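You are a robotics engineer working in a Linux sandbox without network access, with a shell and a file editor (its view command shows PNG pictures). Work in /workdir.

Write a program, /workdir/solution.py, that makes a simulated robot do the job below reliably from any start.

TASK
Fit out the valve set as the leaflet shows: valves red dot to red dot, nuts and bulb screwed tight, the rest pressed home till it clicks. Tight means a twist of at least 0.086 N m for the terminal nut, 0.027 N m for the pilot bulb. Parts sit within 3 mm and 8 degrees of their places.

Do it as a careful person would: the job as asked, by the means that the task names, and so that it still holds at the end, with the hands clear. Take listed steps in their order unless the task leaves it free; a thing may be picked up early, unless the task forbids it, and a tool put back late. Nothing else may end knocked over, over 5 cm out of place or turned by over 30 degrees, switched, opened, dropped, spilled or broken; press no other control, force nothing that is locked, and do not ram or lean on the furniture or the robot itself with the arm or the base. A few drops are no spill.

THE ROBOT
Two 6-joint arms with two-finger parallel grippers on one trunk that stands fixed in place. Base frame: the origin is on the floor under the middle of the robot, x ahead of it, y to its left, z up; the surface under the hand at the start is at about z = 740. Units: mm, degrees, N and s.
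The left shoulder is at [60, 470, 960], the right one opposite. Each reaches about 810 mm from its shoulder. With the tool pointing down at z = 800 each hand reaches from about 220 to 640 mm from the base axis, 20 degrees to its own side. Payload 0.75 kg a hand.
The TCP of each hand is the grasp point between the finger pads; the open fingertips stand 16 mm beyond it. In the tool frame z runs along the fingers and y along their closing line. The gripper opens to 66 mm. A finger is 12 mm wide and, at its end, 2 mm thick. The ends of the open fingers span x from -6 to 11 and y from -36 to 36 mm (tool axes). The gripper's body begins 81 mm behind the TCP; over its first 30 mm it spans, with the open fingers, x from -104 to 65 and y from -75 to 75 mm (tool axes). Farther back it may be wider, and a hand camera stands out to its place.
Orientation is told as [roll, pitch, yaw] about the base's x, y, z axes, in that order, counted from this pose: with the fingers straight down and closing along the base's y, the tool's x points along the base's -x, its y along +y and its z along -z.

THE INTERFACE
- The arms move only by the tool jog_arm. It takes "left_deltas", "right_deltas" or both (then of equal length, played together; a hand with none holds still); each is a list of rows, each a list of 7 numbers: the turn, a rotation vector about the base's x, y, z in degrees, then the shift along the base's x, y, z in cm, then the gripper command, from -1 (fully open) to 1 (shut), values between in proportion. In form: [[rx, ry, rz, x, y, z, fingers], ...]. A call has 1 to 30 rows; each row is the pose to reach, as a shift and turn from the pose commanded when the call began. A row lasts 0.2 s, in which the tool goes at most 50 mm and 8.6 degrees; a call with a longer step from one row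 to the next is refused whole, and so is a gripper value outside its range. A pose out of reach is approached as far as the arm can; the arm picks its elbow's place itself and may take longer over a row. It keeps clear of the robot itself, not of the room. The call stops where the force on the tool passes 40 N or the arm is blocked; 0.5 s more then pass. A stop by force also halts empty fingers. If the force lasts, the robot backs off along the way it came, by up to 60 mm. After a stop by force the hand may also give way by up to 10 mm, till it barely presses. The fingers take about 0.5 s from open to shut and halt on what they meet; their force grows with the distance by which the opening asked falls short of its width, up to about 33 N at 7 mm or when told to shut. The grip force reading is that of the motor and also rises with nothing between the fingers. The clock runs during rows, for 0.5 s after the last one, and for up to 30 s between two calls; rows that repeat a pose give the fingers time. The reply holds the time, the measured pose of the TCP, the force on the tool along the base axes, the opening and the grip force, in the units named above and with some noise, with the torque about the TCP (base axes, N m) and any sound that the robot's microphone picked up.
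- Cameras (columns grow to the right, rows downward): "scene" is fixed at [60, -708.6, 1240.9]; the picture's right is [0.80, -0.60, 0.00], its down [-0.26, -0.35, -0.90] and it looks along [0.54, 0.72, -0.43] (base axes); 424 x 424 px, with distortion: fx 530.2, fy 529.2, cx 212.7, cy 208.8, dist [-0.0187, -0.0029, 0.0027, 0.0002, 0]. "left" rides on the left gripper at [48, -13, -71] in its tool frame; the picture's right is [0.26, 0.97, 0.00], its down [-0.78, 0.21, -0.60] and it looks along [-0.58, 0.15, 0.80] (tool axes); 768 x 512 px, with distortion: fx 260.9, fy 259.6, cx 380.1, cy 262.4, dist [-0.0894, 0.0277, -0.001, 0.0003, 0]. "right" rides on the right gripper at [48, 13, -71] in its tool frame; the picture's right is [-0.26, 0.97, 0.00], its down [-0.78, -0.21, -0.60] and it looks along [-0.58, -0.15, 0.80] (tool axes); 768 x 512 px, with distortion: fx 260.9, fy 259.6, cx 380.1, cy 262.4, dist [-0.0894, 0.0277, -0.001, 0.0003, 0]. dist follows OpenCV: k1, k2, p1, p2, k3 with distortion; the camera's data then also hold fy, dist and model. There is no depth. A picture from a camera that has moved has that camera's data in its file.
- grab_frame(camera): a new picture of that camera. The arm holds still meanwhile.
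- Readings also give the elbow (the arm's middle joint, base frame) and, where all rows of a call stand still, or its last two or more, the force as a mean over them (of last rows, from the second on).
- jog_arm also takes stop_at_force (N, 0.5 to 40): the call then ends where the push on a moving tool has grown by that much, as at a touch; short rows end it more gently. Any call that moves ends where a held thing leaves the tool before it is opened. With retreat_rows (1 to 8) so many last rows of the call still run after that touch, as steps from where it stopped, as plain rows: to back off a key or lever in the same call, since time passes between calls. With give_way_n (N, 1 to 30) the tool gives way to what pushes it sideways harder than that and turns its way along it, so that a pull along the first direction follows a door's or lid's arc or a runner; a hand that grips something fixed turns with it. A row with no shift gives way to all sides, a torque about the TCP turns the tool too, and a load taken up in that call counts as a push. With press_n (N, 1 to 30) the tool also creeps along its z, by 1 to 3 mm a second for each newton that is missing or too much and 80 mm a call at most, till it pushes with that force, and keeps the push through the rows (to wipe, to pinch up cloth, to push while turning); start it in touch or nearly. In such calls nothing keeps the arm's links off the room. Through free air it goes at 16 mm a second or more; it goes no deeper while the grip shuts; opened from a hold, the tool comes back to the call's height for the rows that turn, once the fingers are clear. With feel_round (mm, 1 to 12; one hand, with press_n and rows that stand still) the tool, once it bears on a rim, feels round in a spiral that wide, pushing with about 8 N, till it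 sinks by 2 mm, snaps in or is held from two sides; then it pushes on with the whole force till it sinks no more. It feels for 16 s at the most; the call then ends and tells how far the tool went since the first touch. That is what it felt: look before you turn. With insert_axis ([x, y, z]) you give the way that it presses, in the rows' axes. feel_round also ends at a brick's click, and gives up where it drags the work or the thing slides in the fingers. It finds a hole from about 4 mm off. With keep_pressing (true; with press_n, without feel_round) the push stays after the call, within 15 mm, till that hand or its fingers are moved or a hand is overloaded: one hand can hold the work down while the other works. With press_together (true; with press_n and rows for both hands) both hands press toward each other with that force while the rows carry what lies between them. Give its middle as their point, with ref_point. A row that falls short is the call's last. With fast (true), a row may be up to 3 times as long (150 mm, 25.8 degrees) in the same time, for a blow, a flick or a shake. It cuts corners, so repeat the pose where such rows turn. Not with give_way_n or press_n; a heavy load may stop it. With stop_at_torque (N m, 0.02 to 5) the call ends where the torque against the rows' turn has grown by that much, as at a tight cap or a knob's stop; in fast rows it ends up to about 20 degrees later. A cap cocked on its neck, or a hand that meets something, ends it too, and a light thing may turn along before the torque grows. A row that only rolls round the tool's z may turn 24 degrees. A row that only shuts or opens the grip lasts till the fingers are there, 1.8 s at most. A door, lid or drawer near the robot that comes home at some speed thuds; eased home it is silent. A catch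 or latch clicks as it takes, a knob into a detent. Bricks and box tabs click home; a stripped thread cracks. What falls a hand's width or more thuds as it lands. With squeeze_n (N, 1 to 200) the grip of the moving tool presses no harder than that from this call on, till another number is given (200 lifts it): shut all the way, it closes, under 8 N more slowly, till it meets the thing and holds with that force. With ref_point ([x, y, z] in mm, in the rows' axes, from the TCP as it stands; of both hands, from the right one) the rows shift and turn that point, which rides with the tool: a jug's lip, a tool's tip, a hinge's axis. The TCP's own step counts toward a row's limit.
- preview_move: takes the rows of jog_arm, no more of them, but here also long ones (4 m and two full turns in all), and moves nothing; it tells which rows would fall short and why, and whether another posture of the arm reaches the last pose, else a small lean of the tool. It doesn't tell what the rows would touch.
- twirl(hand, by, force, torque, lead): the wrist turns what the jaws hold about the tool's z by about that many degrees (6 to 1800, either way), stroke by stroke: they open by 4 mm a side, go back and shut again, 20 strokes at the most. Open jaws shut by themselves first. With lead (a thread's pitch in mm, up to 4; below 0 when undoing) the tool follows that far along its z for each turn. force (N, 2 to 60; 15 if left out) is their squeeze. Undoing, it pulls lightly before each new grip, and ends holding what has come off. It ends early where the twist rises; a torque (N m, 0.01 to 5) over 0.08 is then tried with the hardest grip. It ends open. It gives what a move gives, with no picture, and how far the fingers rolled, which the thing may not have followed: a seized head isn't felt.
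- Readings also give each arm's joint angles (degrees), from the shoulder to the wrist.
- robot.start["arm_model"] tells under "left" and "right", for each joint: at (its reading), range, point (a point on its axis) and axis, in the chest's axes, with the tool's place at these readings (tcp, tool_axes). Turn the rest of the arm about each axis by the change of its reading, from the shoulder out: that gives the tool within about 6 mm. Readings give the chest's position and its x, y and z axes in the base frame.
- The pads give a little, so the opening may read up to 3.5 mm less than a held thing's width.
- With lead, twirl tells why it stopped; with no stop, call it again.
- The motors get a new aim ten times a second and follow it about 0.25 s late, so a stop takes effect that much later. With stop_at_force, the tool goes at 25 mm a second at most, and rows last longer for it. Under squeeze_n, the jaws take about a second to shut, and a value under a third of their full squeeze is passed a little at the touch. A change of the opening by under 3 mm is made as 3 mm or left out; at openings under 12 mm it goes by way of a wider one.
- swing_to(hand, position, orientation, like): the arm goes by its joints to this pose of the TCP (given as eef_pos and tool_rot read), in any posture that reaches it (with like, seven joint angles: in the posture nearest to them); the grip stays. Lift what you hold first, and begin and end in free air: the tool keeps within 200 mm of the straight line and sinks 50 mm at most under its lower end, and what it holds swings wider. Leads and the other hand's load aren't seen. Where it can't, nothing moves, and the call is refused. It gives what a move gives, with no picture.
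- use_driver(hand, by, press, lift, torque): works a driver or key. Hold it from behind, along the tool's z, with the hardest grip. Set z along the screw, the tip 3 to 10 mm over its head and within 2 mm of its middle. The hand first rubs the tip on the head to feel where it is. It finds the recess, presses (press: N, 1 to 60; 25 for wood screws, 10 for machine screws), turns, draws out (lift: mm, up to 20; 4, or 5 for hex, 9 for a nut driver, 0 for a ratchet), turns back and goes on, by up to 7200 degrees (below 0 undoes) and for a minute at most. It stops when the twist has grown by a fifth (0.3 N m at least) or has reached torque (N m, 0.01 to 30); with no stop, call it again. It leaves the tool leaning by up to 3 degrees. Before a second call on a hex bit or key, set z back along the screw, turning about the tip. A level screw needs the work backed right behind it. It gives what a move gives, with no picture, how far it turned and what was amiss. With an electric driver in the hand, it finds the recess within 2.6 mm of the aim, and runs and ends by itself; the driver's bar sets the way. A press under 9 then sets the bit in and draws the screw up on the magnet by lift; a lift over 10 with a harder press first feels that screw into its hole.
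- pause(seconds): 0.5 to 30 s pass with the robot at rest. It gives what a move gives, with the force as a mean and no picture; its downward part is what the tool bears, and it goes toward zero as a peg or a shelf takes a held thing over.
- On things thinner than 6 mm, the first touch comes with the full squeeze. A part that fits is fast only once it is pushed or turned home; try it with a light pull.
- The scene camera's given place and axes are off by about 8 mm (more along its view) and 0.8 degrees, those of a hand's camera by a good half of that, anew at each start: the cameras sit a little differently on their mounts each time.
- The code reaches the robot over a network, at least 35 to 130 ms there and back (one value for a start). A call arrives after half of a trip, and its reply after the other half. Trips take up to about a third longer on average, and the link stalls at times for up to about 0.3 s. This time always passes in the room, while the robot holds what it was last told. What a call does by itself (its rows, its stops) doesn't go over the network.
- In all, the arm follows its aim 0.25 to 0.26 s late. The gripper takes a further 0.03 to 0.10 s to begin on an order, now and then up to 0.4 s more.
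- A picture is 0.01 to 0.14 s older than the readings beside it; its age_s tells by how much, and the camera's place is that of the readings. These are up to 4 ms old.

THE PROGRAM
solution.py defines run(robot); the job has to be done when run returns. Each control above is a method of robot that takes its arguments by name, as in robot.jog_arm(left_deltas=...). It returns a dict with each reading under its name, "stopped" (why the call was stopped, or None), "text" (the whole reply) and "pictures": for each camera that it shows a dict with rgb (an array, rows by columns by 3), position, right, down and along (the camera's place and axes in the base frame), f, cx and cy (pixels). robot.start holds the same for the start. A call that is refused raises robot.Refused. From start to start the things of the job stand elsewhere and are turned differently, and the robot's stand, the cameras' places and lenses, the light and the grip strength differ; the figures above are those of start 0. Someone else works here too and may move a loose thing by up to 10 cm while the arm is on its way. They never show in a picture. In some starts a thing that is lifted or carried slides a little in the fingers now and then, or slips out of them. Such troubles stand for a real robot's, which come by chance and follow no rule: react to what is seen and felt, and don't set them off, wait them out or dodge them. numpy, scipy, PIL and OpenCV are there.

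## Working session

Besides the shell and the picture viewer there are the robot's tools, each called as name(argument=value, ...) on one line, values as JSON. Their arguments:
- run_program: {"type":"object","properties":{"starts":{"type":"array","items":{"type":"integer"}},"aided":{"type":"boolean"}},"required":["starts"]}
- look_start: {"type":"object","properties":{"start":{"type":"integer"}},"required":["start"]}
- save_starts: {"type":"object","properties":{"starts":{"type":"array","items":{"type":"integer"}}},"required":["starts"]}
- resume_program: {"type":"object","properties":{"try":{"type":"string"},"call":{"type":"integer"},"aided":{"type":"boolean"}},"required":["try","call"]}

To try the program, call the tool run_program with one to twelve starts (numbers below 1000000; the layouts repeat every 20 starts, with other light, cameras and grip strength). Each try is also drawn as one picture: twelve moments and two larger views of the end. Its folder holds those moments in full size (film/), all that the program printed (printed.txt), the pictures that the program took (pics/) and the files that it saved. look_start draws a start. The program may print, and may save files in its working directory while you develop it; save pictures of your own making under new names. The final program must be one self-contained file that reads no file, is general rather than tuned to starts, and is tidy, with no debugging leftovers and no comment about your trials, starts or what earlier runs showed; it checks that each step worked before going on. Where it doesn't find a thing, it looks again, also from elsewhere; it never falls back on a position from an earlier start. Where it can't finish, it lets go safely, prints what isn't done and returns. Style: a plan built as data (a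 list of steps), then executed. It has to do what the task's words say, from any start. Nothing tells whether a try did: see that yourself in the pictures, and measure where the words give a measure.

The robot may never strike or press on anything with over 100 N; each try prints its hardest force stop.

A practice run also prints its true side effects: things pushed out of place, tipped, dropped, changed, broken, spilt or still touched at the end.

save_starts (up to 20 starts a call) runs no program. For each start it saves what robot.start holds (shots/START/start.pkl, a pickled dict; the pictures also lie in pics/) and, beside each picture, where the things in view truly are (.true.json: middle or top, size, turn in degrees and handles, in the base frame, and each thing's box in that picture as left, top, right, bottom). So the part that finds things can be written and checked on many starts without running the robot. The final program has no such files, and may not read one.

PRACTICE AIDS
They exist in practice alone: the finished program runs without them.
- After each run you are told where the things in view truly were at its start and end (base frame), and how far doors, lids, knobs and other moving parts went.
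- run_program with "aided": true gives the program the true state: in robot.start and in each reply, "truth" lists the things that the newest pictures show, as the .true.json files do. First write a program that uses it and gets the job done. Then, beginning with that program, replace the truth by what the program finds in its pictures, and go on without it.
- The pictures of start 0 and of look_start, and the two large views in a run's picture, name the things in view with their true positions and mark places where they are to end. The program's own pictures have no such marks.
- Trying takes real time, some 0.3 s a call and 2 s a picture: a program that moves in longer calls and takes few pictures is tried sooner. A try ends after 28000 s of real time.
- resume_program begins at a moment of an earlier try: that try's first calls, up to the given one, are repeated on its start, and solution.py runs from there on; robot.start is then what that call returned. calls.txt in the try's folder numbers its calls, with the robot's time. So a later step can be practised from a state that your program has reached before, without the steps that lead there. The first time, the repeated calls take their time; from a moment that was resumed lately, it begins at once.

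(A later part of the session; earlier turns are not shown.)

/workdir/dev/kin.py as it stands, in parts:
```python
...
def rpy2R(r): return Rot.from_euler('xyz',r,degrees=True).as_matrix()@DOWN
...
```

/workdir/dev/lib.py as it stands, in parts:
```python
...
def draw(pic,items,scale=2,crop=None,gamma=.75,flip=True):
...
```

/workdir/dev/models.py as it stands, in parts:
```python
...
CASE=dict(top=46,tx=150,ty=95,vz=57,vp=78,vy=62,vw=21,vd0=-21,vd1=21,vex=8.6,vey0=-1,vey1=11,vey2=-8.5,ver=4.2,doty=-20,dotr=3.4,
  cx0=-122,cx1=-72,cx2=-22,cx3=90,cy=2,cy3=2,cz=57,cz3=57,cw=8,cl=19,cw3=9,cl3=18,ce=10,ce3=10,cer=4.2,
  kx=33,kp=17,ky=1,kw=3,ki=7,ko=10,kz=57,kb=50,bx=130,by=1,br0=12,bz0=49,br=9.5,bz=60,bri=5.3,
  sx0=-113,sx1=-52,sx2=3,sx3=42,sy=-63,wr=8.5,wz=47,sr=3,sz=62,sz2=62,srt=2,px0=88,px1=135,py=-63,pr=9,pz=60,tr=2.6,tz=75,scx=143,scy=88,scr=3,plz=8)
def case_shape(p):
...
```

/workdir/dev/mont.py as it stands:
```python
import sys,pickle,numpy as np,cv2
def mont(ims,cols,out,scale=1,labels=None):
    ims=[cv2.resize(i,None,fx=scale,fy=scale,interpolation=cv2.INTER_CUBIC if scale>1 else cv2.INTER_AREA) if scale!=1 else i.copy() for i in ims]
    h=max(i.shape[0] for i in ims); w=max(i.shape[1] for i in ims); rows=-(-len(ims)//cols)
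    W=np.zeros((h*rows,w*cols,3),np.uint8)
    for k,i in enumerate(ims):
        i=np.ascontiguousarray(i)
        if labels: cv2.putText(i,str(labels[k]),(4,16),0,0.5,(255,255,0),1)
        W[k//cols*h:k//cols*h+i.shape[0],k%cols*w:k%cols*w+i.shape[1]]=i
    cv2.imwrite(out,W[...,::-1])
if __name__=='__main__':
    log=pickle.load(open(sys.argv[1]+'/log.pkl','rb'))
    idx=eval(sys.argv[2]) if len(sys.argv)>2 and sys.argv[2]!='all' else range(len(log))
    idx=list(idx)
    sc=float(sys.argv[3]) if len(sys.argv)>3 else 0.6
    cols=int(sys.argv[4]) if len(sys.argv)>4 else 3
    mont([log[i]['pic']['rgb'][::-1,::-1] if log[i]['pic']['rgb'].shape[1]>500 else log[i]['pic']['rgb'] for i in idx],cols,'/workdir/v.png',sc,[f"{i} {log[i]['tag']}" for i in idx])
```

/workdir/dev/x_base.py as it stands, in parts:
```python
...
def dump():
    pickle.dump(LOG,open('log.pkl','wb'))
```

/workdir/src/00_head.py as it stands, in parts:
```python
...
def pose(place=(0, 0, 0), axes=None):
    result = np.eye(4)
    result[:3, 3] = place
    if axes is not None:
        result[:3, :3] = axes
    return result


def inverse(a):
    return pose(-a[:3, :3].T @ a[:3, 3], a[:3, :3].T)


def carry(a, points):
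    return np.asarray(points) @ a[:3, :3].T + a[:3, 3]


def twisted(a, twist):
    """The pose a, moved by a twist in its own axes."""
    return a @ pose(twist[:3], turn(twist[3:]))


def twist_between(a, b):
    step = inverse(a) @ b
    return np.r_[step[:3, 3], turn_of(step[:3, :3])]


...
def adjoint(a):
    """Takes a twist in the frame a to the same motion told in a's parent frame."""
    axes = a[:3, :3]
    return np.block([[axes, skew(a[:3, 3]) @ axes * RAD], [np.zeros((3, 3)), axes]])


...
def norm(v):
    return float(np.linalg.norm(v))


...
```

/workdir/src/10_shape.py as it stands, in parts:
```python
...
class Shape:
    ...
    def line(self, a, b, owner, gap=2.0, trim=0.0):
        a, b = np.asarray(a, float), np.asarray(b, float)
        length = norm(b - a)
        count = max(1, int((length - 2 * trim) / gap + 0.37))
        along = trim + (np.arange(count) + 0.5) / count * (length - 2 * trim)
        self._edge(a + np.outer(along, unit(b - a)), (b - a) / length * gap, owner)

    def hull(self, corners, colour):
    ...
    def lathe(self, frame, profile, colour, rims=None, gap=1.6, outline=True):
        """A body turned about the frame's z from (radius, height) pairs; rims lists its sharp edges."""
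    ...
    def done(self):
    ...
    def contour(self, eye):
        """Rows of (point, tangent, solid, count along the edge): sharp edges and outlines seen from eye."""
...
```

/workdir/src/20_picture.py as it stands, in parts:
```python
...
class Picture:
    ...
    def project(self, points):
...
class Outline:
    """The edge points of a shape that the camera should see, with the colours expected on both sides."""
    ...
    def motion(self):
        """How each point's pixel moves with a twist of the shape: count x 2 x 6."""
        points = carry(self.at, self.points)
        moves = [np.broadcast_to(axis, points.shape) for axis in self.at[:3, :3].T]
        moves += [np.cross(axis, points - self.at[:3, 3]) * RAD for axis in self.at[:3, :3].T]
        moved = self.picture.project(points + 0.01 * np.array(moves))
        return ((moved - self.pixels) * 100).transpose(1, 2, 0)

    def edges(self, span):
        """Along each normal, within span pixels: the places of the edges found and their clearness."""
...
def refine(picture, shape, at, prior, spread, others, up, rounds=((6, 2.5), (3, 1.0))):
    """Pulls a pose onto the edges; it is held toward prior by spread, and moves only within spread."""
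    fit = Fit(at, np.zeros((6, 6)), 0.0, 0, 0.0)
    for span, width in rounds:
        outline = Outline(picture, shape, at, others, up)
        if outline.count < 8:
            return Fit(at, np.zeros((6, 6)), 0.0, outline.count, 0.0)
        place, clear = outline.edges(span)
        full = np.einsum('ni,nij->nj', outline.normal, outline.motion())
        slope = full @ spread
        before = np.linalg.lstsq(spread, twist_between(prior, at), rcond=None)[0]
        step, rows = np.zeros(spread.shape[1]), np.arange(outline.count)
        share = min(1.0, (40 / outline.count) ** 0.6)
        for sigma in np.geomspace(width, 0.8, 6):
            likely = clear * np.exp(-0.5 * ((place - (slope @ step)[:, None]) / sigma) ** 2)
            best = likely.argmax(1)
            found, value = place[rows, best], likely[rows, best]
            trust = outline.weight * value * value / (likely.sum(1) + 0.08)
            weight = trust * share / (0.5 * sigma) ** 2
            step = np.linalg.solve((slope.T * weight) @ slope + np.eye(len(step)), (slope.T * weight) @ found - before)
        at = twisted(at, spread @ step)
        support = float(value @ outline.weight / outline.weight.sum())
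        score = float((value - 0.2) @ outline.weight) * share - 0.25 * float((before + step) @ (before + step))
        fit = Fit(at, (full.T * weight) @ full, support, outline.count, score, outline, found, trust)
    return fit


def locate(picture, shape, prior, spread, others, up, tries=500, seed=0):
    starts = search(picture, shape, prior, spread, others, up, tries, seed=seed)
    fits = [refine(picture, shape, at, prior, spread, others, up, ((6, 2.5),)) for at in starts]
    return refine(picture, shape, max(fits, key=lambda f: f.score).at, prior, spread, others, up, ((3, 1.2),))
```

```bash
cd /workdir/dev && cat > ba.py <<'E'
from lib import *
import scipy.sparse as sp
def ba(shots,params,free,poses,iters=6,spans=(6,5,4,3,3,2),psig=3.0,priors=None,verbose=True,spacing=3.0,sig=None):
    """shots: dicts pic, make(params)->Shape (cached by key), key, pose (id), others(at)->list, pre (4x4: at=poses[id]@pre)
    priors: id->(pose, spread 6x6 in own axes)"""
    ids=list(poses); n=len(free)+6*len(ids); p0=dict(params); sig=sig or {}
    for it in range(iters):
        span=spans[min(it,len(spans)-1)]; cache={}; data=[]
        def shapes(s):
            if s['key'] not in cache: cache[s['key']]=[s['make'](params)]+[s['make']({**params,k:params[k]+1e-3}) for k in free]
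            return cache[s['key']]
        for s in shots:
            S=shapes(s); at=poses[s['pose']]; pic=s['pic']
            o=Outline(pic,S[0],at,s['others'](at) if 'others' in s else [],pic.told[2,:3],spacing=spacing)
            if o.count<8: s['fit']=Fit(at,None,0,0,0); continue
            place,clear=o.edges(span); eye=inverse(at)[:3,3]
            J=np.zeros((o.count,len(free)+6)); J[:,len(free):]=np.einsum('ni,nij->nj',o.normal,o.motion())
            base=S[0].contour(eye)
            for k,Sk in enumerate(S[1:]):
                c=Sk.contour(eye)
                if c.shape!=base.shape: print('count flip',free[k]); continue
                d=((pic.project(carry(at,c[o.index,:3]))-o.pixels)*o.normal).sum(1)*1e3
                J[:,k]=np.where(abs(d)<50,d,0)
            cols=np.r_[np.arange(len(free)),len(free)+6*ids.index(s['pose'])+np.arange(6)]
            data.append((s,o,place,clear,J,cols))
        x=np.zeros(n)
        for sigma in np.geomspace(max(span/2.5,.8),.8,5):
            H=np.zeros((n,n)); g=np.zeros(n); tot=[0,0,0]
            for k,f in enumerate(free): w=1/sig.get(f,psig)**2; H[k,k]+=w; g[k]+=w*(p0[f]-params[f])
            for j,i in enumerate(ids):
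                c=slice(len(free)+6*j,len(free)+6*j+6)
                if priors and i in priors:
                    W=np.linalg.inv(priors[i][1]@priors[i][1].T); H[c,c]+=W; g[c]+=W@twist_between(poses[i],priors[i][0])
                else: H[c,c]+=np.eye(6)*1e-3
            for s,o,place,clear,J,cols in data:
                pred=J@x[cols]; lk=clear*np.exp(-.5*((place-pred[:,None])/sigma)**2); b=lk.argmax(1); r=np.arange(o.count)
                found,v=place[r,b],lk[r,b]; tr=o.weight*v*v/(lk.sum(1)+.08); w=tr/(.6*sigma)**2
                H[np.ix_(cols,cols)]+=(J.T*w)@J; g[cols]+=(J.T*w)@found
                s['fit']=Fit(None,None,float(v@o.weight/o.weight.sum()),o.count,0,o,found,tr); s['res']=found-pred
                tot[0]+=tr@(found-pred)**2; tot[1]+=tr.sum(); tot[2]+=v.sum()/sum(d[1].count for d in data)
            x=np.linalg.solve(H,g)
        for k,f in enumerate(free): params[f]=params[f]+x[k]
        for j,i in enumerate(ids): poses[i]=twisted(poses[i],x[len(free)+6*j:len(free)+6*j+6])
        for s in shots: s['fit'].at=poses[s['pose']]
        if verbose: print('it',it,'rms %.3f support %.3f'%((tot[0]/tot[1])**.5,tot[2]),'step %.2f'%abs(x[:len(free)]).max() if free else '')
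    sd=np.sqrt(np.diag(np.linalg.inv(H)))
    if verbose: print(', '.join('%s=%.2f'%(f,params[f])+('(%.1f)'%sd[k] if sd[k]>.15 else '') for k,f in enumerate(free)))
    return params,poses
def show(p): return 'dict('+','.join('%s=%g'%(k,round(float(v),2)) for k,v in p.items())+')'
E
cat >> models.py <<'E'

CHARCOAL=(28,27,30,1)
JAW=dict(xa=9.5,za=16,xb=.7,zb=15,y0=0,s=10.5,t=2,xk=19.8,zk=-38.4,xf=-19.5,xko=20,yko=22,zko=-44,xc=15,zc=-51.5,rc=9,yo=26)
def jaws_shape(p,w):
    g=type('o',(),p); s=Shape()
    for side in(-1,1):
        I=lambda x,z:(x,side*(w/2+g.y0+g.s/100*(16-z)),z)
        O=lambda x,y,z:(x,side*(w/2+y),z)
        A,B,K,F=I(g.xa,g.za),I(g.xb,g.zb),I(g.xk,g.zk),I(g.xf,-59)
        Ao,Ko=O(g.xa,g.t,g.za),O(g.xko,g.yko,g.zko)
        o=s.hull([A,B,K,F,I(g.xk,-59),Ao,O(g.xb,g.t,g.zb),Ko,O(g.xf,25,-59),O(g.xko,25,-59)],CHARCOAL)
        s.line(B,F,o,1.,1.5); s.line(Ao,Ko,o,1.,1.5); s.line(A,B,o,1.,1.)
        s.lathe(pose((g.xc,side*w/2,g.zc),rx(-90*side)),[(g.rc,7.5),(g.rc,g.yo)],CHARCOAL,[1],gap=.7)
        s.hull([O(x,y,z) for x,z in((-17,-59),(21,-59),(21,-75),(-17,-75)) for y in(8,26)],CHARCOAL)
    return s.done()
E
cat > t4.py <<'E'
from ba import *
from kin import rpy2R
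log=pickle.load(open('runs/005_start14/log.pkl','rb'))
shots=[];poses={};priors={}
init={'right':[-0.41,-2.11,1.5,0.1,-0.19,-0.1],'left':[-1.39,1.8,-1.7,-0.21,0.51,-0.28]}
for i in (27,28,29,30,31,32,1,5,9,14,20,52,53,54,55,56,57,33,37,42,46):
    side=log[i]['side']; pic=Picture(log[i]['pic']); r=log[i]['read']; w=r[side+'_grip_width']
    if side not in poses:
        C=inverse(pose(r[side+'_eef_pos'],rpy2R(r[side+'_tool_rot'])))@pic.told
        poses[side]=inverse(twisted(C,init[side])); priors[side]=(inverse(C),adjoint(C)@np.diag([2,2,3,.4,.4,.4]))
    shots.append(dict(pic=pic,key=w,make=lambda p,w=w:jaws_shape(p,w),pose=side))
p=dict(JAW)
ba(shots,p,['xko','yko','xc','zc','rc','yo','xf'],poses,4,(25,18,12,8),priors=priors,psig=8)
ba(shots,p,[k for k in p if k not in('xk','zk','zko')],poses,6,(8,6,4,3),priors=priors)
print(show(p)); pickle.dump((p,poses),open('dev/jaw1.pkl','wb'))
for k in poses: print(k,twist_between(inverse(priors[k][0]),inverse(poses[k])))
mont([draw(shots[i]['pic'],[(shots[i]['fit'],(0,255,0))],1.25,(0,150,768,362),.5,False) for i in(0,2,4,11,13,15)],2,'v.png')
E
time python3 t4.py
```

```text
it 0 rms 0.592 support 0.259 step 4.81
it 1 rms 0.492 support 0.321 step 1.79
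it 2 rms 0.400 support 0.488 step 6.78
it 3 rms 0.366 support 0.578 step 6.56
xko=17.95(0.2), yko=26.51, xc=10.80(0.2), zc=-53.01, rc=10.58, yo=27.30, xf=-32.36(0.3)
it 0 rms 0.238 support 0.675 step 3.32
it 1 rms 0.229 support 0.637 step 0.12
it 2 rms 0.225 support 0.637 step 0.05
it 3 rms 0.224 support 0.638 step 0.09
it 4 rms 0.224 support 0.638 step 0.05
it 5 rms 0.223 support 0.638 step 0.04
xa=8.34(1.1), za=15.60(1.2), xb=-1.43(1.1), zb=15.77(1.2), y0=-0.08, s=10.17, t=2.17, xf=-29.06(1.2), xko=19.92(1.0), yko=28.08(0.5), xc=13.63(1.0), zc=-51.15(1.2), rc=10.17, yo=27.28
dict(xa=8.34,za=15.6,xb=-1.43,zb=15.77,y0=-0.08,s=10.17,t=2.17,xk=19.8,zk=-38.4,xf=-29.06,xko=19.92,yko=28.08,zko=-44,xc=13.63,zc=-51.15,rc=10.17,yo=27.28)
right [-0.08 -0.91  2.16  0.14 -0.04 -0.25]
left [-1.29  2.96 -1.26 -0.15  0.37 -0.01]
real	0m4.593s
user	0m4.405s
sys	0m0.292s
```

View /workdir/v.png

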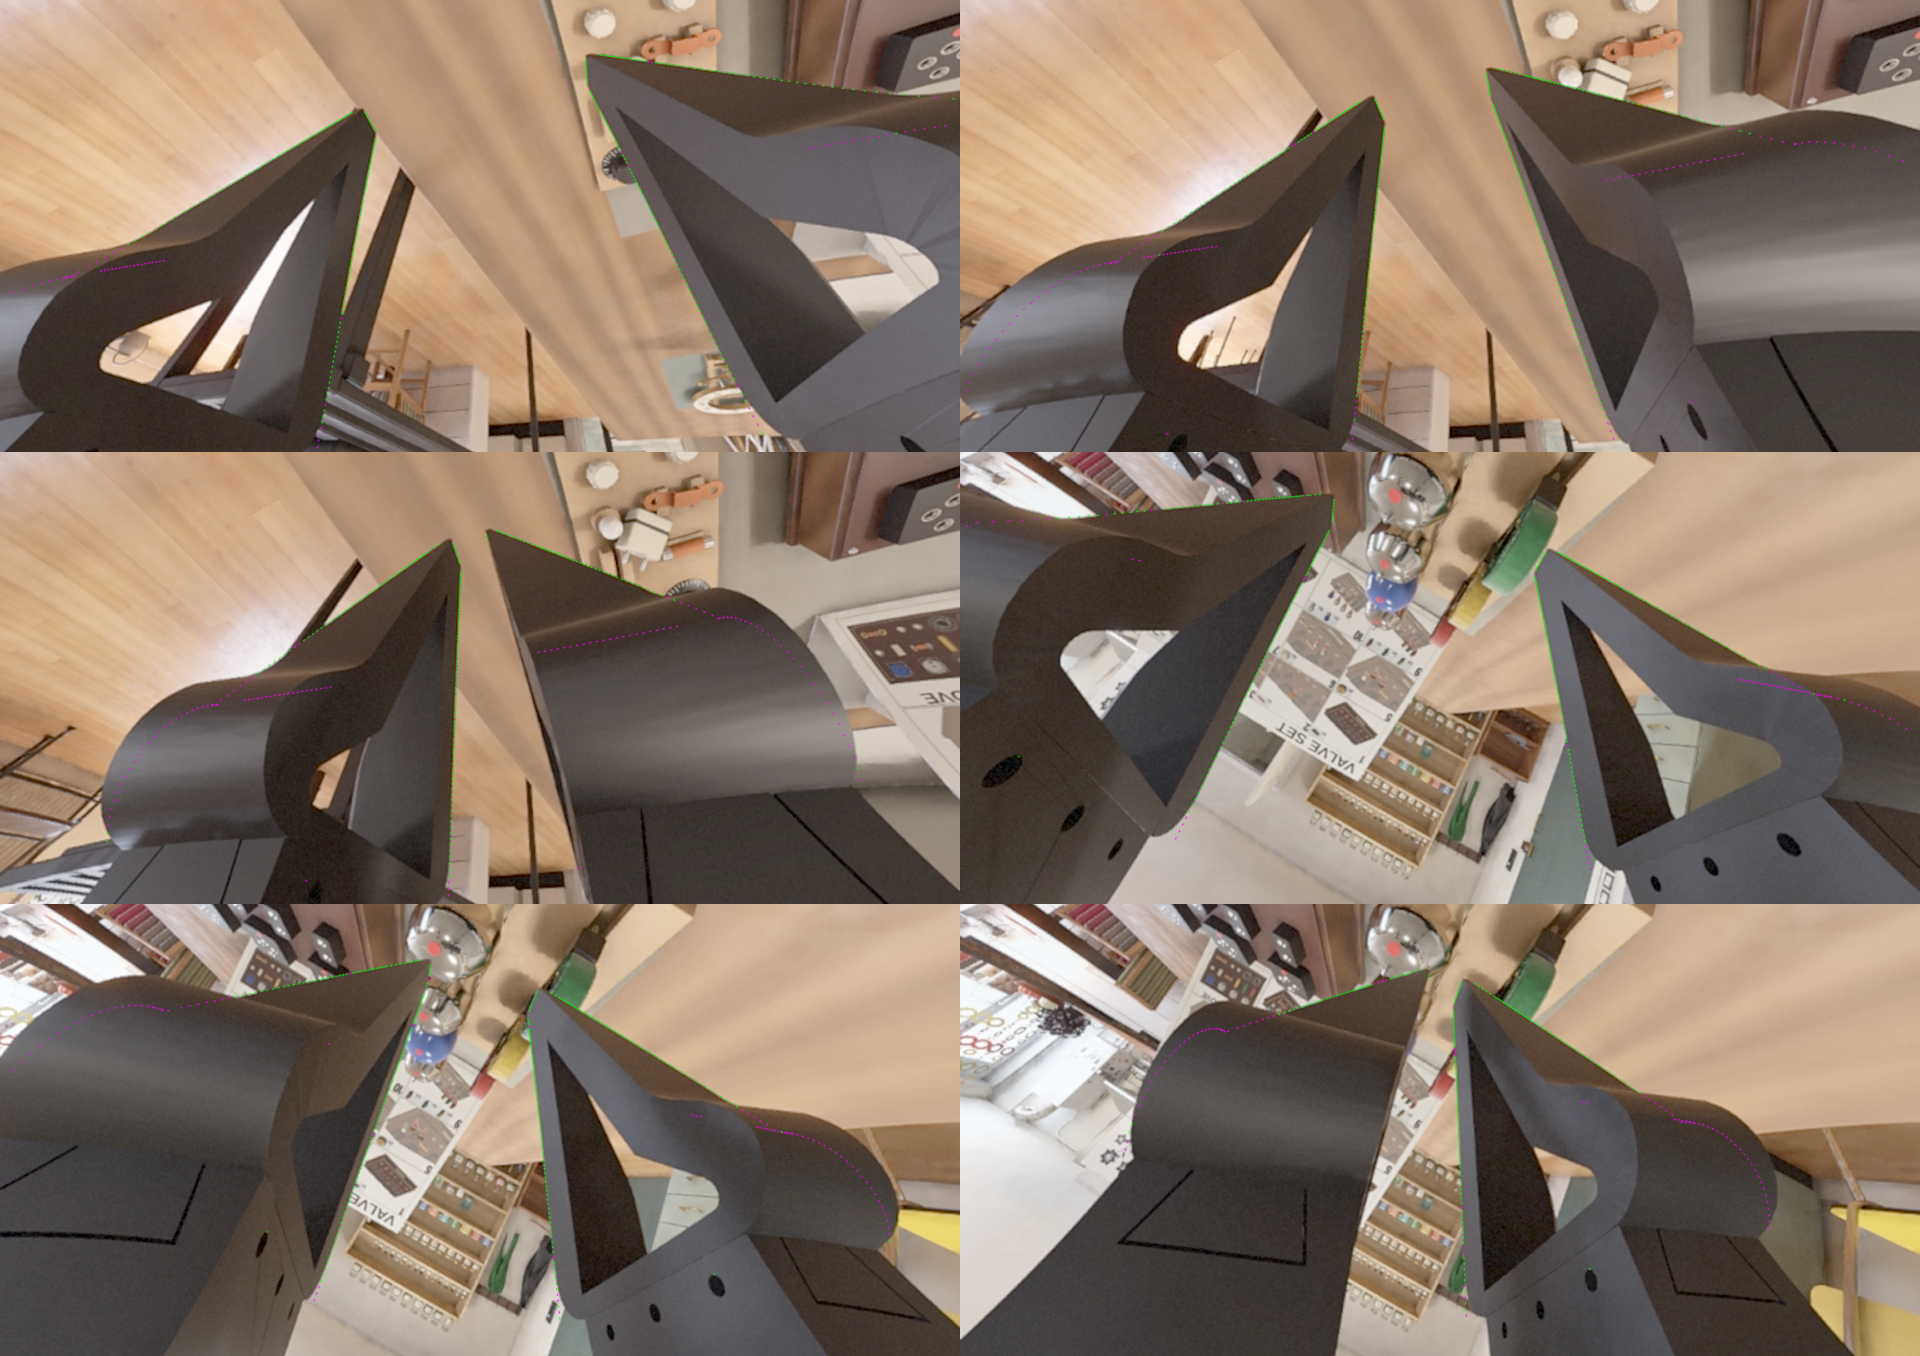

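```bash
cd /workdir/dev && python3 - <<'E'
s=open('models.py').read()
s=s.replace("s.line(B,F,o,1.,1.5); s.line(Ao,Ko,o,1.,1.5); s.line(A,B,o,1.,1.)","s.line(B,np.array(B)+.85*(np.array(F)-B),o,1.,1.5); s.line(Ao,np.array(Ao)+.85*(np.array(Ko)-Ao),o,1.,1.5); s.line(A,B,o,1.,1.); s.line(A,np.array(A)+.8*(np.array(K)-A),o,2.,1.)")
s=s.replace("[(g.rc,7.5),(g.rc,g.yo)],CHARCOAL,[1],gap=.7)","[(g.rc,7.5),(g.rc,g.yo)],CHARCOAL,[1],gap=.7,outline=False)")
open('models.py','w').write(s)
E
cat > t4.py <<'E'
from ba import *
from kin import rpy2R
log=pickle.load(open('runs/005_start14/log.pkl','rb'))
shots=[];priors={}
p,poses=pickle.load(open('dev/jaw1.pkl','rb'))
for i in (27,28,29,30,31,32,1,5,9,14,20,52,53,54,55,56,57,33,37,42,46):
    side=log[i]['side']; pic=Picture(log[i]['pic']); r=log[i]['read']; w=r[side+'_grip_width']
    C=inverse(pose(r[side+'_eef_pos'],rpy2R(r[side+'_tool_rot'])))@pic.told
    priors[side]=(inverse(C),adjoint(C)@np.diag([2,2,3,.4,.4,.4]))
    shots.append(dict(pic=pic,key=w,make=lambda p,w=w:jaws_shape(p,w),pose=side))
p.update(xc=13.5,zc=-49.5,rc=11.5,yo=28.5,xk=19,zk=-38)
ba(shots,p,['xc','zc','rc','yo','xk'],poses,6,(25,18,12,8,6,4),priors=priors,psig=8)
ba(shots,p,[k for k in p if k not in('zk','zko')],poses,4,(6,4,3),priors=priors)
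print(show(p))
mont([draw(shots[i]['pic'],[(shots[i]['fit'],(0,255,0))],1.25,(0,150,768,362),.5,False) for i in(2,4,13,15)],2,'v.png')
S=jaws_shape(p,66); tw=[]
for n in range(20):
    st=pickle.load(open(f'shots/{n}/start.pkl','rb'))
    for side in('left','right'):
        pic=Picture(st['pictures'][side]); C=inverse(pose(st[side+'_eef_pos'],rpy2R(st[side+'_tool_rot'])))@pic.told
        spr=adjoint(C)@np.diag([2,2,3,.4,.4,.4]); t=time.time()
        f=locate(pic,S,inverse(C),spr,[],pic.told[2,:3],1500); f=refine(pic,S,f.at,inverse(C),spr,[],pic.told[2,:3])
        tw.append(twist_between(C,inverse(f.at))); cov=np.linalg.inv(f.information+np.linalg.inv(spr@spr.T))
        print(n,side,tw[-1],'%.2f %d'%(f.support,f.count),np.sqrt(np.diag(cov)),inverse(C)[:3,3]*0+twist_between(inverse(C),f.at)[:3])
        shots.append(dict(pic=pic,key=66.,make=lambda p:jaws_shape(p,66),pose=(n,side))); poses[n,side]=f.at; priors[n,side]=(inverse(C),spr)
print(np.mean(tw,0),np.std(tw,0))
ba(shots,p,[k for k in p if k not in('zk','zko')],poses,4,(4,3),priors=priors)
print(show(p)); pickle.dump((p,poses),open('dev/jaw2.pkl','wb'))
E
time python3 t4.py
```

```text
it 0 rms 0.259 support 0.736 step 2.68
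it 1 rms 0.252 support 0.739 step 0.24
it 2 rms 0.250 support 0.740 step 0.03
it 3 rms 0.249 support 0.741 step 0.07
it 4 rms 0.247 support 0.741 step 0.11
it 5 rms 0.245 support 0.741 step 0.09
xc=16.10, zc=-49.88, rc=10.80, yo=26.38, xk=18.75
it 0 rms 0.249 support 0.743 step 0.76
it 1 rms 0.243 support 0.744 step 0.08
it 2 rms 0.239 support 0.744 step 0.07
it 3 rms 0.238 support 0.744 step 0.03
xa=9.11(1.0), za=15.80(1.2), xb=-0.78(1.0), zb=16.02(1.2), y0=-0.06, s=10.16, t=1.76, xk=18.97(1.0), xf=-28.99(1.1), xko=20.11(1.0), yko=28.51(0.5), xc=16.18(1.0), zc=-49.86(1.2), rc=11.05, yo=26.22
dict(xa=9.11,za=15.8,xb=-0.78,zb=16.02,y0=-0.06,s=10.16,t=1.76,xk=18.97,zk=-38,xf=-28.99,xko=20.11,yko=28.51,zko=-44,xc=16.18,zc=-49.86,rc=11.05,yo=26.22)
0 left [-1.32  0.05  3.23  0.91  0.3   0.25] 0.82 260 [0.04 0.03 0.09 0.09 0.06 0.06] [ 1.08  0.62 -3.33]
0 right [ 1.45 -1.33 -6.25  0.14 -0.29 -0.28] 0.75 263 [0.04 0.04 0.08 0.1  0.06 0.07] [-4.56 -2.22  4.1 ]
1 left [ 2.16 -1.64  2.85  0.47 -0.03 -0.28] 0.83 265 [0.04 0.03 0.09 0.09 0.07 0.07] [-0.68 -2.   -3.66]
1 right [-5.4  -2.81 -0.75  0.3   0.13  0.81] 0.27 274 [0.1  0.13 0.15 0.15 0.14 0.25] [-4.24  4.29 -1.31]
2 left [ 5.6  -1.71 -7.62  0.72  0.15 -0.15] 0.82 271 [0.04 0.04 0.06 0.1  0.07 0.08] [-8.12 -3.89  4.39]
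2 right [ 7.34  0.19  8.8   0.44 -0.19 -0.2 ] 0.82 268 [0.04 0.03 0.09 0.08 0.07 0.05] [ 6.56 -5.58 -7.26]
3 left [-2.2   3.63 -5.22  0.62  0.57  0.11] 0.77 255 [0.04 0.03 0.08 0.1  0.06 0.07] [-0.67  1.49  5.82]
3 right [ 1.94  0.07 -3.46  0.85 -0.3   0.43] 0.75 257 [0.04 0.03 0.09 0.1  0.06 0.07] [-2.63 -2.22  2.04]
4 left [-2.34 -0.97 -2.23  0.96  0.51  0.16] 0.81 259 [0.04 0.03 0.08 0.09 0.06 0.07] [-2.81  2.34  0.33]
4 right [-0.65 -2.38  3.82  0.8  -1.17  0.8 ] 0.57 265 [0.07 0.07 0.16 0.14 0.09 0.09] [-1.11  2.11 -5.18]
5 left [  0.51  -0.58 -16.11   0.66   0.32  -0.07] 0.80 268 [0.05 0.04 0.07 0.11 0.06 0.08] [-10.92   1.83  11.89]
5 right [ 0.63 -1.19  1.38  0.36 -0.41  0.06] 0.86 259 [0.04 0.03 0.09 0.09 0.06 0.06] [-0.54 -0.17 -2.13]
6 left [ 4.01  1.88 -5.12  0.41  0.29  0.25] 0.86 270 [0.04 0.04 0.07 0.1  0.06 0.07] [-3.18 -3.82  4.84]
6 right [-0.18  2.09 -1.18  0.39 -0.25 -0.07] 0.80 256 [0.04 0.04 0.09 0.09 0.06 0.06] [0.31 0.67 1.86]
7 left [5.85 1.18 5.84 0.34 0.62 0.16] 0.79 270 [0.04 0.03 0.08 0.09 0.06 0.06] [ 2.21 -7.55 -4.31]
7 right [-0.75 -5.   -1.23  1.02  0.15 -0.18] 0.83 265 [0.04 0.04 0.08 0.09 0.07 0.08] [-5.89 -1.04 -2.99]
8 left [-3.47 -0.72  5.69  0.33  0.36 -0.1 ] 0.87 260 [0.04 0.03 0.09 0.08 0.07 0.05] [ 3.1   2.25 -5.25]
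8 right [ 3.75  0.56  1.06  0.73  0.16 -0.33] 0.80 252 [0.04 0.04 0.09 0.09 0.07 0.06] [ 1.22 -3.79 -1.15]
9 left [ 4.21  0.72 -6.04  0.37  0.18 -0.73] 0.80 269 [0.04 0.04 0.07 0.1  0.07 0.07] [-4.48 -3.42  4.96]
9 right [2.13 4.2  0.61 0.1  0.17 0.05] 0.44 247 [0.09 0.12 0.26 0.17 0.15 0.16] [ 4.1  -1.38  1.92]
10 left [ 0.67 -0.21 -0.6   0.74  0.35 -0.15] 0.78 259 [0.04 0.04 0.1  0.1  0.07 0.07] [-1.7  -0.79 -0.3 ]
10 right [ 3.35  2.24 -4.01  1.08 -0.26 -0.16] 0.84 251 [0.04 0.03 0.09 0.09 0.06 0.06] [-1.18 -3.34  3.61]
11 left [ 0.1  -2.39 -7.18  0.5  -0.04 -0.19] 0.77 274 [0.04 0.04 0.07 0.1  0.06 0.08] [-6.64  1.73  3.86]
11 right [ 0.86 -3.25 -8.18  0.68 -0.09 -0.32] 0.80 278 [0.04 0.04 0.07 0.1  0.06 0.08] [-7.91 -2.84  3.94]
12 left [ 2.06  0.65  2.58  0.63 -0.08  0.26] 0.77 262 [0.04 0.03 0.09 0.09 0.07 0.06] [ 0.76 -2.23 -2.2 ]
12 right [ 8.12  0.48  1.74  0.61 -0.27  0.  ] 0.80 250 [0.04 0.03 0.09 0.09 0.07 0.06] [ 2.6  -7.29 -1.6 ]
13 left [-1.72  1.36  1.56  0.49  0.16  0.4 ] 0.42 254 [0.09 0.09 0.2  0.19 0.14 0.15] [ 1.75  1.05 -0.84]
13 right [ 1.21 -2.26 -7.94  0.49 -0.53 -0.09] 0.69 275 [0.05 0.04 0.07 0.1  0.06 0.08] [-6.88 -2.16  4.55]
14 left [-1.51  3.21 -1.4   0.34  0.47 -0.02] 0.81 250 [0.04 0.04 0.1  0.1  0.07 0.06] [1.45 0.43 2.76]
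14 right [-0.21 -1.17  2.25  0.41 -0.19 -0.25] 0.79 260 [0.04 0.04 0.1  0.1  0.07 0.07] [-0.2   0.46 -2.86]
15 left [  4.12   6.09 -10.15   0.57   0.25  -0.08] 0.77 252 [0.04 0.04 0.07 0.1  0.06 0.07] [-3.05 -3.88 11.26]
15 right [ 1.26 -0.71  0.77  0.9  -0.27 -0.22] 0.81 258 [0.04 0.04 0.1  0.1  0.07 0.07] [-0.94 -1.14 -1.84]
16 left [-1.81  1.3   0.91  0.49  0.11 -0.19] 0.86 256 [0.04 0.03 0.09 0.09 0.07 0.06] [ 1.37  1.35 -0.38]
16 right [-5.1  -1.42 -9.8   0.45  0.82 -0.86] 0.74 262 [0.05 0.04 0.11 0.11 0.09 0.08] [-8.38  1.75  6.63]
17 left [-0.23  2.39 -2.77  0.58  0.1  -0.41] 0.81 257 [0.04 0.04 0.09 0.1  0.07 0.06] [-0.45  0.23  3.15]
17 right [ 2.47 -2.46  9.85  0.63 -0.46 -0.11] 0.82 273 [0.04 0.03 0.09 0.08 0.07 0.05] [ 3.61 -0.97 -9.84]
18 left [0.51 3.62 1.84 0.57 0.35 0.33] 0.81 256 [0.04 0.03 0.09 0.09 0.06 0.06] [ 2.91 -1.87  0.21]
18 right [-1.57 -0.39 -0.62  0.57 -0.05  0.  ] 0.79 259 [0.04 0.04 0.09 0.1  0.06 0.07] [-1.76  1.25 -0.24]
19 left [-3.5   3.76  1.85  0.33  0.47  0.29] 0.82 248 [0.04 0.03 0.09 0.09 0.07 0.05] [4.3  1.74 0.53]
19 right [ 1.78  0.95  0.69  0.5  -0.43 -0.67] 0.84 257 [0.04 0.04 0.1  0.1  0.06 0.06] [ 0.84 -0.93 -0.4 ]
[ 0.85  0.2  -1.26  0.56  0.04 -0.04] [3.04 2.29 5.28 0.22 0.38 0.34]
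it 0 rms 0.231 support 0.736 step 1.19
it 1 rms 0.229 support 0.737 step 0.09
it 2 rms 0.230 support 0.737 step 0.09
it 3 rms 0.230 support 0.737 step 0.15
xa=7.93(0.4), za=16.45(0.4), xb=-1.98(0.4), zb=16.57(0.4), y0=0.02, s=10.05, t=1.80, xk=18.64(0.3), xf=-29.44(0.4), xko=19.72(0.3), yko=28.70(0.2), xc=16.26(0.4), zc=-49.04(0.4), rc=10.49, yo=26.19
dict(xa=7.93,za=16.45,xb=-1.98,zb=16.57,y0=0.02,s=10.05,t=1.8,xk=18.64,zk=-38,xf=-29.44,xko=19.72,yko=28.7,zko=-44,xc=16.26,zc=-49.04,rc=10.49,yo=26.19)
real	0m9.842s
user	0m12.260s
sys	0m0.868s
```

View /workdir/v.png

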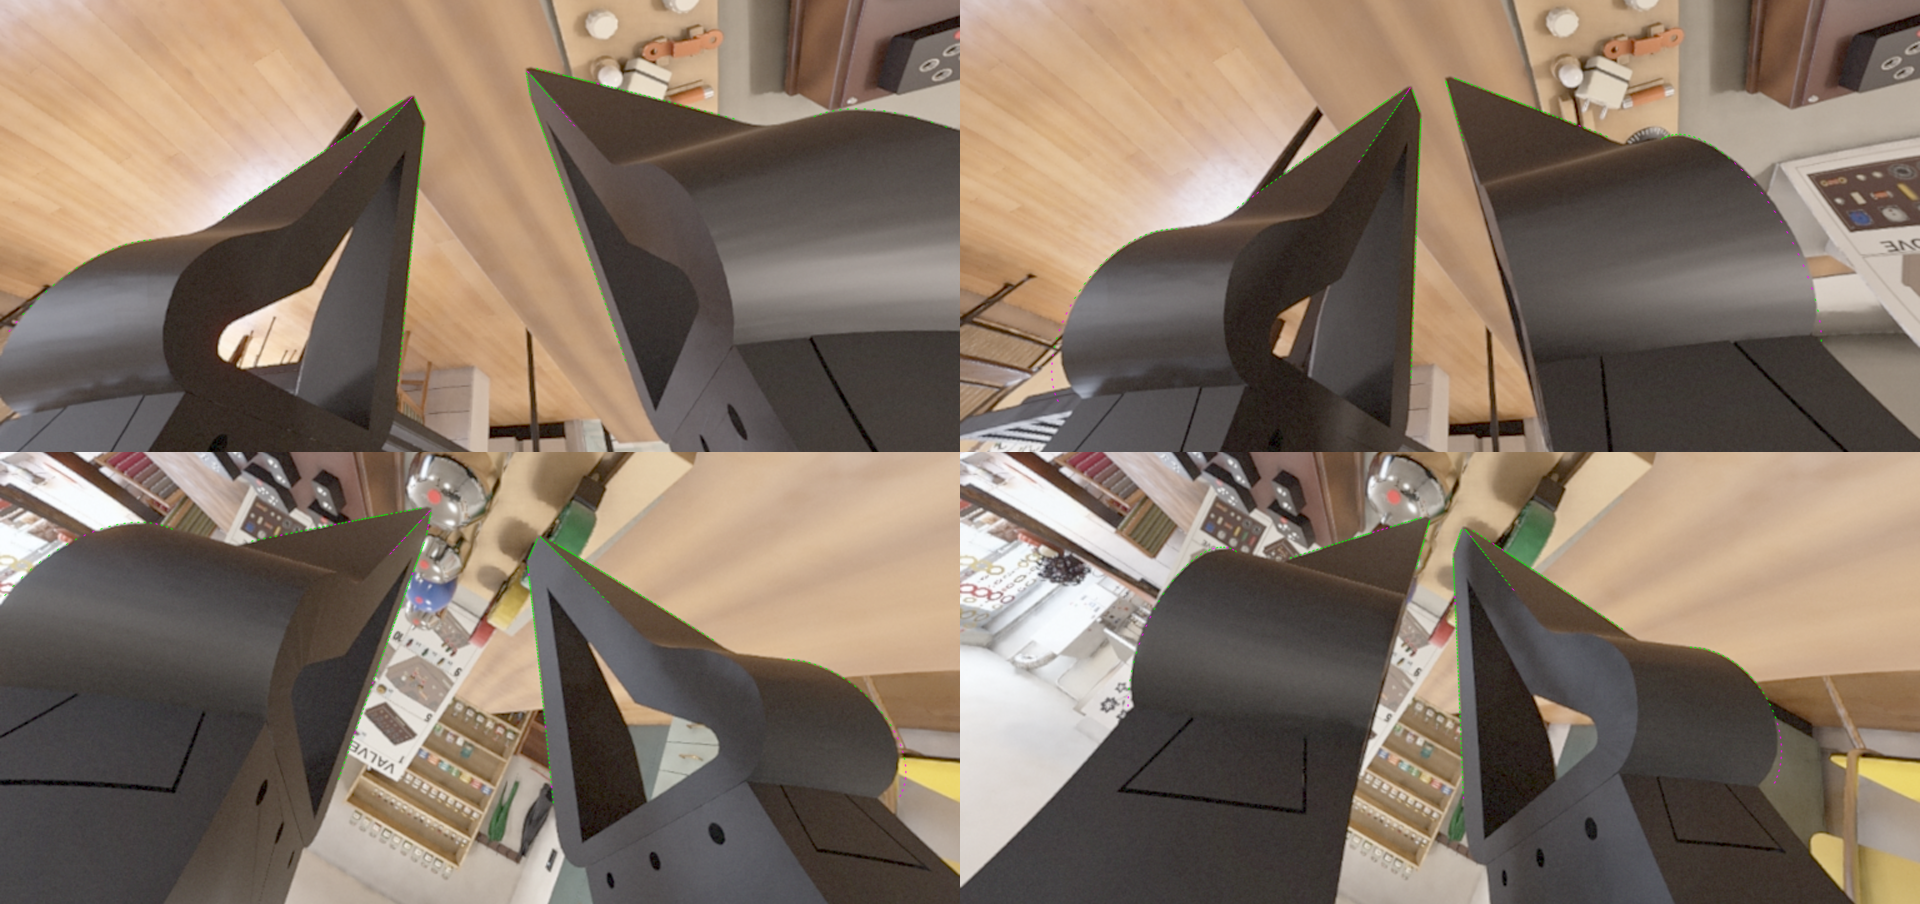

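```bash
cd /workdir/dev && python3 - <<'E'
import re
s=open('models.py').read()
s=re.sub(r"JAW=dict\(.*\)","JAW=dict(xa=7.93,za=16.45,xb=-1.98,zb=16.57,y0=0.02,s=10.05,t=1.8,xk=18.64,zk=-38,xf=-29.44,xko=19.72,yko=28.7,zko=-44,xc=16.26,zc=-49.04,rc=10.49,yo=26.19)",s)
open('models.py','w').write(s)
E
cat >> ba.py <<'E'
from kin import rpy2R
import functools
@functools.lru_cache(None)
def jaws(w): return jaws_shape(JAW,w)
def toolpose(r,side): return pose(r[side+'_eef_pos'],rpy2R(r[side+'_tool_rot']))
def calibrate(entries):
    best=[]
    for e in entries:
        side=e['side']; pic=Picture(e['pic']); C=inverse(toolpose(e['read'],side))@pic.told; S=jaws(e['read'][side+'_grip_width'])
        spr=adjoint(C)@np.diag([3.5,3.5,6,.4,.4,.4])
        f=locate(pic,S,inverse(C),spr,[],pic.told[2,:3],2500); f=refine(pic,S,f.at,inverse(C),spr,[],pic.told[2,:3]); best.append(f)
    b=max(best,key=lambda f:f.support); use=[f for f in best if f.support>b.support-.15 and norm(twist_between(b.at,f.at))<2]
    return twisted(b.at,np.linalg.solve(sum(f.information for f in use),sum(f.information@twist_between(b.at,f.at) for f in use)))
def survey(run):
    log=pickle.load(open(run+'/log.pkl','rb')); cal={}
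    for side in('left','right'):
        es=[e for e in log if e['side']==side and e['cam']==side]
        if es: cal[side]=calibrate(es[::max(1,len(es)//6)])
    for e in log:
        e['P']=Picture(e['pic'])
        if e['cam']==e['side']:
            e['toolincam']=cal[e['side']]; e['others']=[(jaws(e['read'][e['side']+'_grip_width']),cal[e['side']])]
            e['tool']=toolpose(e['read'],e['side']); e['campose']=e['tool']@inverse(e['toolincam'])
    return log
E
cat > t5.py <<'E'
from ba import *
log=survey('runs/005_start14')
S=case_shape(CASE); W=pose((495,4,740),rz(-91)); shots=[];poses={}
for i in list(range(14,27))+list(range(33,42)):
    e=log[i]; pic=e['P']; at=inverse(e['campose'])@W; up=pic.told[2,:3]
    sp=adjoint(inverse(at)@e['toolincam'])@np.diag([7,7,7,2.5,2.5,2.5])
    f=locate(pic,S,at,sp,e['others'],up,tries=3000); print(i,'%.2f'%f.support,f.count,twist_between(e['tool'],W@inverse(f.at)@e['toolincam']))
    poses[i]=f.at; shots.append(dict(pic=pic,key=0,make=case_shape,pose=i,others=lambda at,e=e:e['others']))
p=dict(CASE)
ba(shots,p,[k for k in p if k not in('top','vp','vy')],poses,8,(8,8,6,5,4,3),psig=2)
print(show(p)); print([round(s['fit'].support,2) for s in shots]); pickle.dump((p,poses),open('dev/case1.pkl','wb'))
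mont([draw(shots[i]['pic'],[(shots[i]['fit'],(0,255,0))],2.4,(0,190,768,322),.55) for i in(3,6,17)],1,'v.png')
E
time python3 t5.py
```

```text
14 0.32 1075 [ 3.26 -7.71 -9.76 -4.47 -1.1   3.65]
15 0.24 1094 [ 4.67 -5.66 -3.07 -2.2  -0.79  4.3 ]
16 0.26 665 [ 3.05 -6.28  7.22 -2.58 -1.17  3.99]
17 0.29 740 [ 6.81 -8.28  7.11 -3.89 -3.97  5.08]
18 0.48 438 [ 6.16 -7.03 -4.99 -1.3  -2.73  4.82]
19 0.31 735 [ 9.39 -1.13 -6.46 -0.59 -5.22  4.17]
20 0.26 881 [ 7.67 -4.85  0.98 -2.11 -2.5   3.76]
21 0.34 948 [ 9.33 -3.73  2.37 -1.48 -1.62  4.25]
22 0.29 1129 [ 7.28  2.44  5.26  0.6  -1.96  4.14]
23 0.30 1204 [10.27  3.25 -0.92  1.26 -1.53  5.42]
24 0.26 564 [-1.36 -7.82  4.62 -2.68  0.32  4.28]
25 0.31 963 [ 7.41 -4.56 -5.07 -1.06 -0.05  6.23]
26 0.26 924 [ 6.45 -5.18 -4.12 -1.03 -1.71  4.91]
33 0.32 1066 [  8.27 -17.22  -5.49  -1.87  -2.34  -1.96]
34 0.32 956 [  3.07 -11.76  -5.35  -1.21  -1.03  -1.97]
35 0.33 705 [ 8.85 -9.11  0.23  0.23 -2.95 -2.75]
36 0.32 708 [ 3.79 -5.23 -2.97  0.45 -0.9  -1.73]
37 0.43 627 [ 9.16  3.39 -7.44  0.18 -4.71 -1.23]
38 0.41 966 [ 5.66 -2.   -5.99  0.17 -2.01 -1.64]
39 0.29 948 [  1.94 -11.    -0.44  -0.8   -2.42  -2.27]
40 0.34 900 [  0.89 -12.6   -0.18   0.43  -0.71  -2.64]
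41 0.35 856 [ 4.66 -7.63 -4.16 -1.6  -1.56 -2.37]
it 0 rms 0.533 support 0.435 step 3.33
it 1 rms 0.482 support 0.517 step 3.18
it 2 rms 0.467 support 0.552 step 4.23
it 3 rms 0.434 support 0.602 step 2.50
it 4 rms 0.419 support 0.614 step 0.66
it 5 rms 0.407 support 0.620 step 0.51
it 6 rms 0.396 support 0.623 step 0.35
it 7 rms 0.382 support 0.627 step 0.63
tx=157.14, ty=98.42, vz=60.09, vw=20.70, vd0=-20.74, vd1=25.06, vex=8.68, vey0=3.64, vey1=15.48, vey2=-3.94, ver=4.36, doty=-15.58, dotr=3.13, cx0=-129.98, cx1=-80.01, cx2=-30.16, cx3=87.60, cy=2.24, cy3=2.96, cz=60.06, cz3=57.47, cw=8.81, cl=18.51, cw3=9.86, cl3=18.92, ce=9.73, ce3=9.89, cer=4.43, kx=28.22, kp=17.83, ky=2.47, kw=3.27, ki=7.11, ko=10.07, kz=56.87, kb=49.97, bx=134.37, by=2.68, br0=12.03, bz0=48.91, br=9.18, bz=59.89, bri=5.30(2.0), sx0=-124.01, sx1=-61.54, sx2=-4.03, sx3=37.01, sy=-64.55, wr=8.69, wz=48.28, sr=3.15, sz=61.65, sz2=61.17, srt=2.22, px0=86.87, px1=136.55, py=-64.47, pr=8.66, pz=58.57, tr=2.65, tz=74.72, scx=151.41, scy=91.60, scr=2.84, plz=-1.42(0.2)
dict(top=46,tx=157.14,ty=98.42,vz=60.09,vp=78,vy=62,vw=20.7,vd0=-20.74,vd1=25.06,vex=8.68,vey0=3.64,vey1=15.48,vey2=-3.94,ver=4.36,doty=-15.58,dotr=3.13,cx0=-129.98,cx1=-80.01,cx2=-30.16,cx3=87.6,cy=2.24,cy3=2.96,cz=60.06,cz3=57.47,cw=8.81,cl=18.51,cw3=9.86,cl3=18.92,ce=9.73,ce3=9.89,cer=4.43,kx=28.22,kp=17.83,ky=2.47,kw=3.27,ki=7.11,ko=10.07,kz=56.87,kb=49.97,bx=134.37,by=2.68,br0=12.03,bz0=48.91,br=9.18,bz=59.89,bri=5.3,sx0=-124.01,sx1=-61.54,sx2=-4.03,sx3=37.01,sy=-64.55,wr=8.69,wz=48.28,sr=3.15,sz=61.65,sz2=61.17,srt=2.22,px0=86.87,px1=136.55,py=-64.47,pr=8.66,pz=58.57,tr=2.65,tz=74.72,scx=151.41,scy=91.6,scr=2.84,plz=-1.42)
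[0.6, 0.66, 0.65, 0.66, 0.6, 0.73, 0.65, 0.61, 0.64, 0.66, 0.66, 0.55, 0.62, 0.59, 0.62, 0.64, 0.6, 0.67, 0.69, 0.66, 0.56, 0.6]
real	0m22.014s
user	0m32.614s
sys	0m0.873s
```

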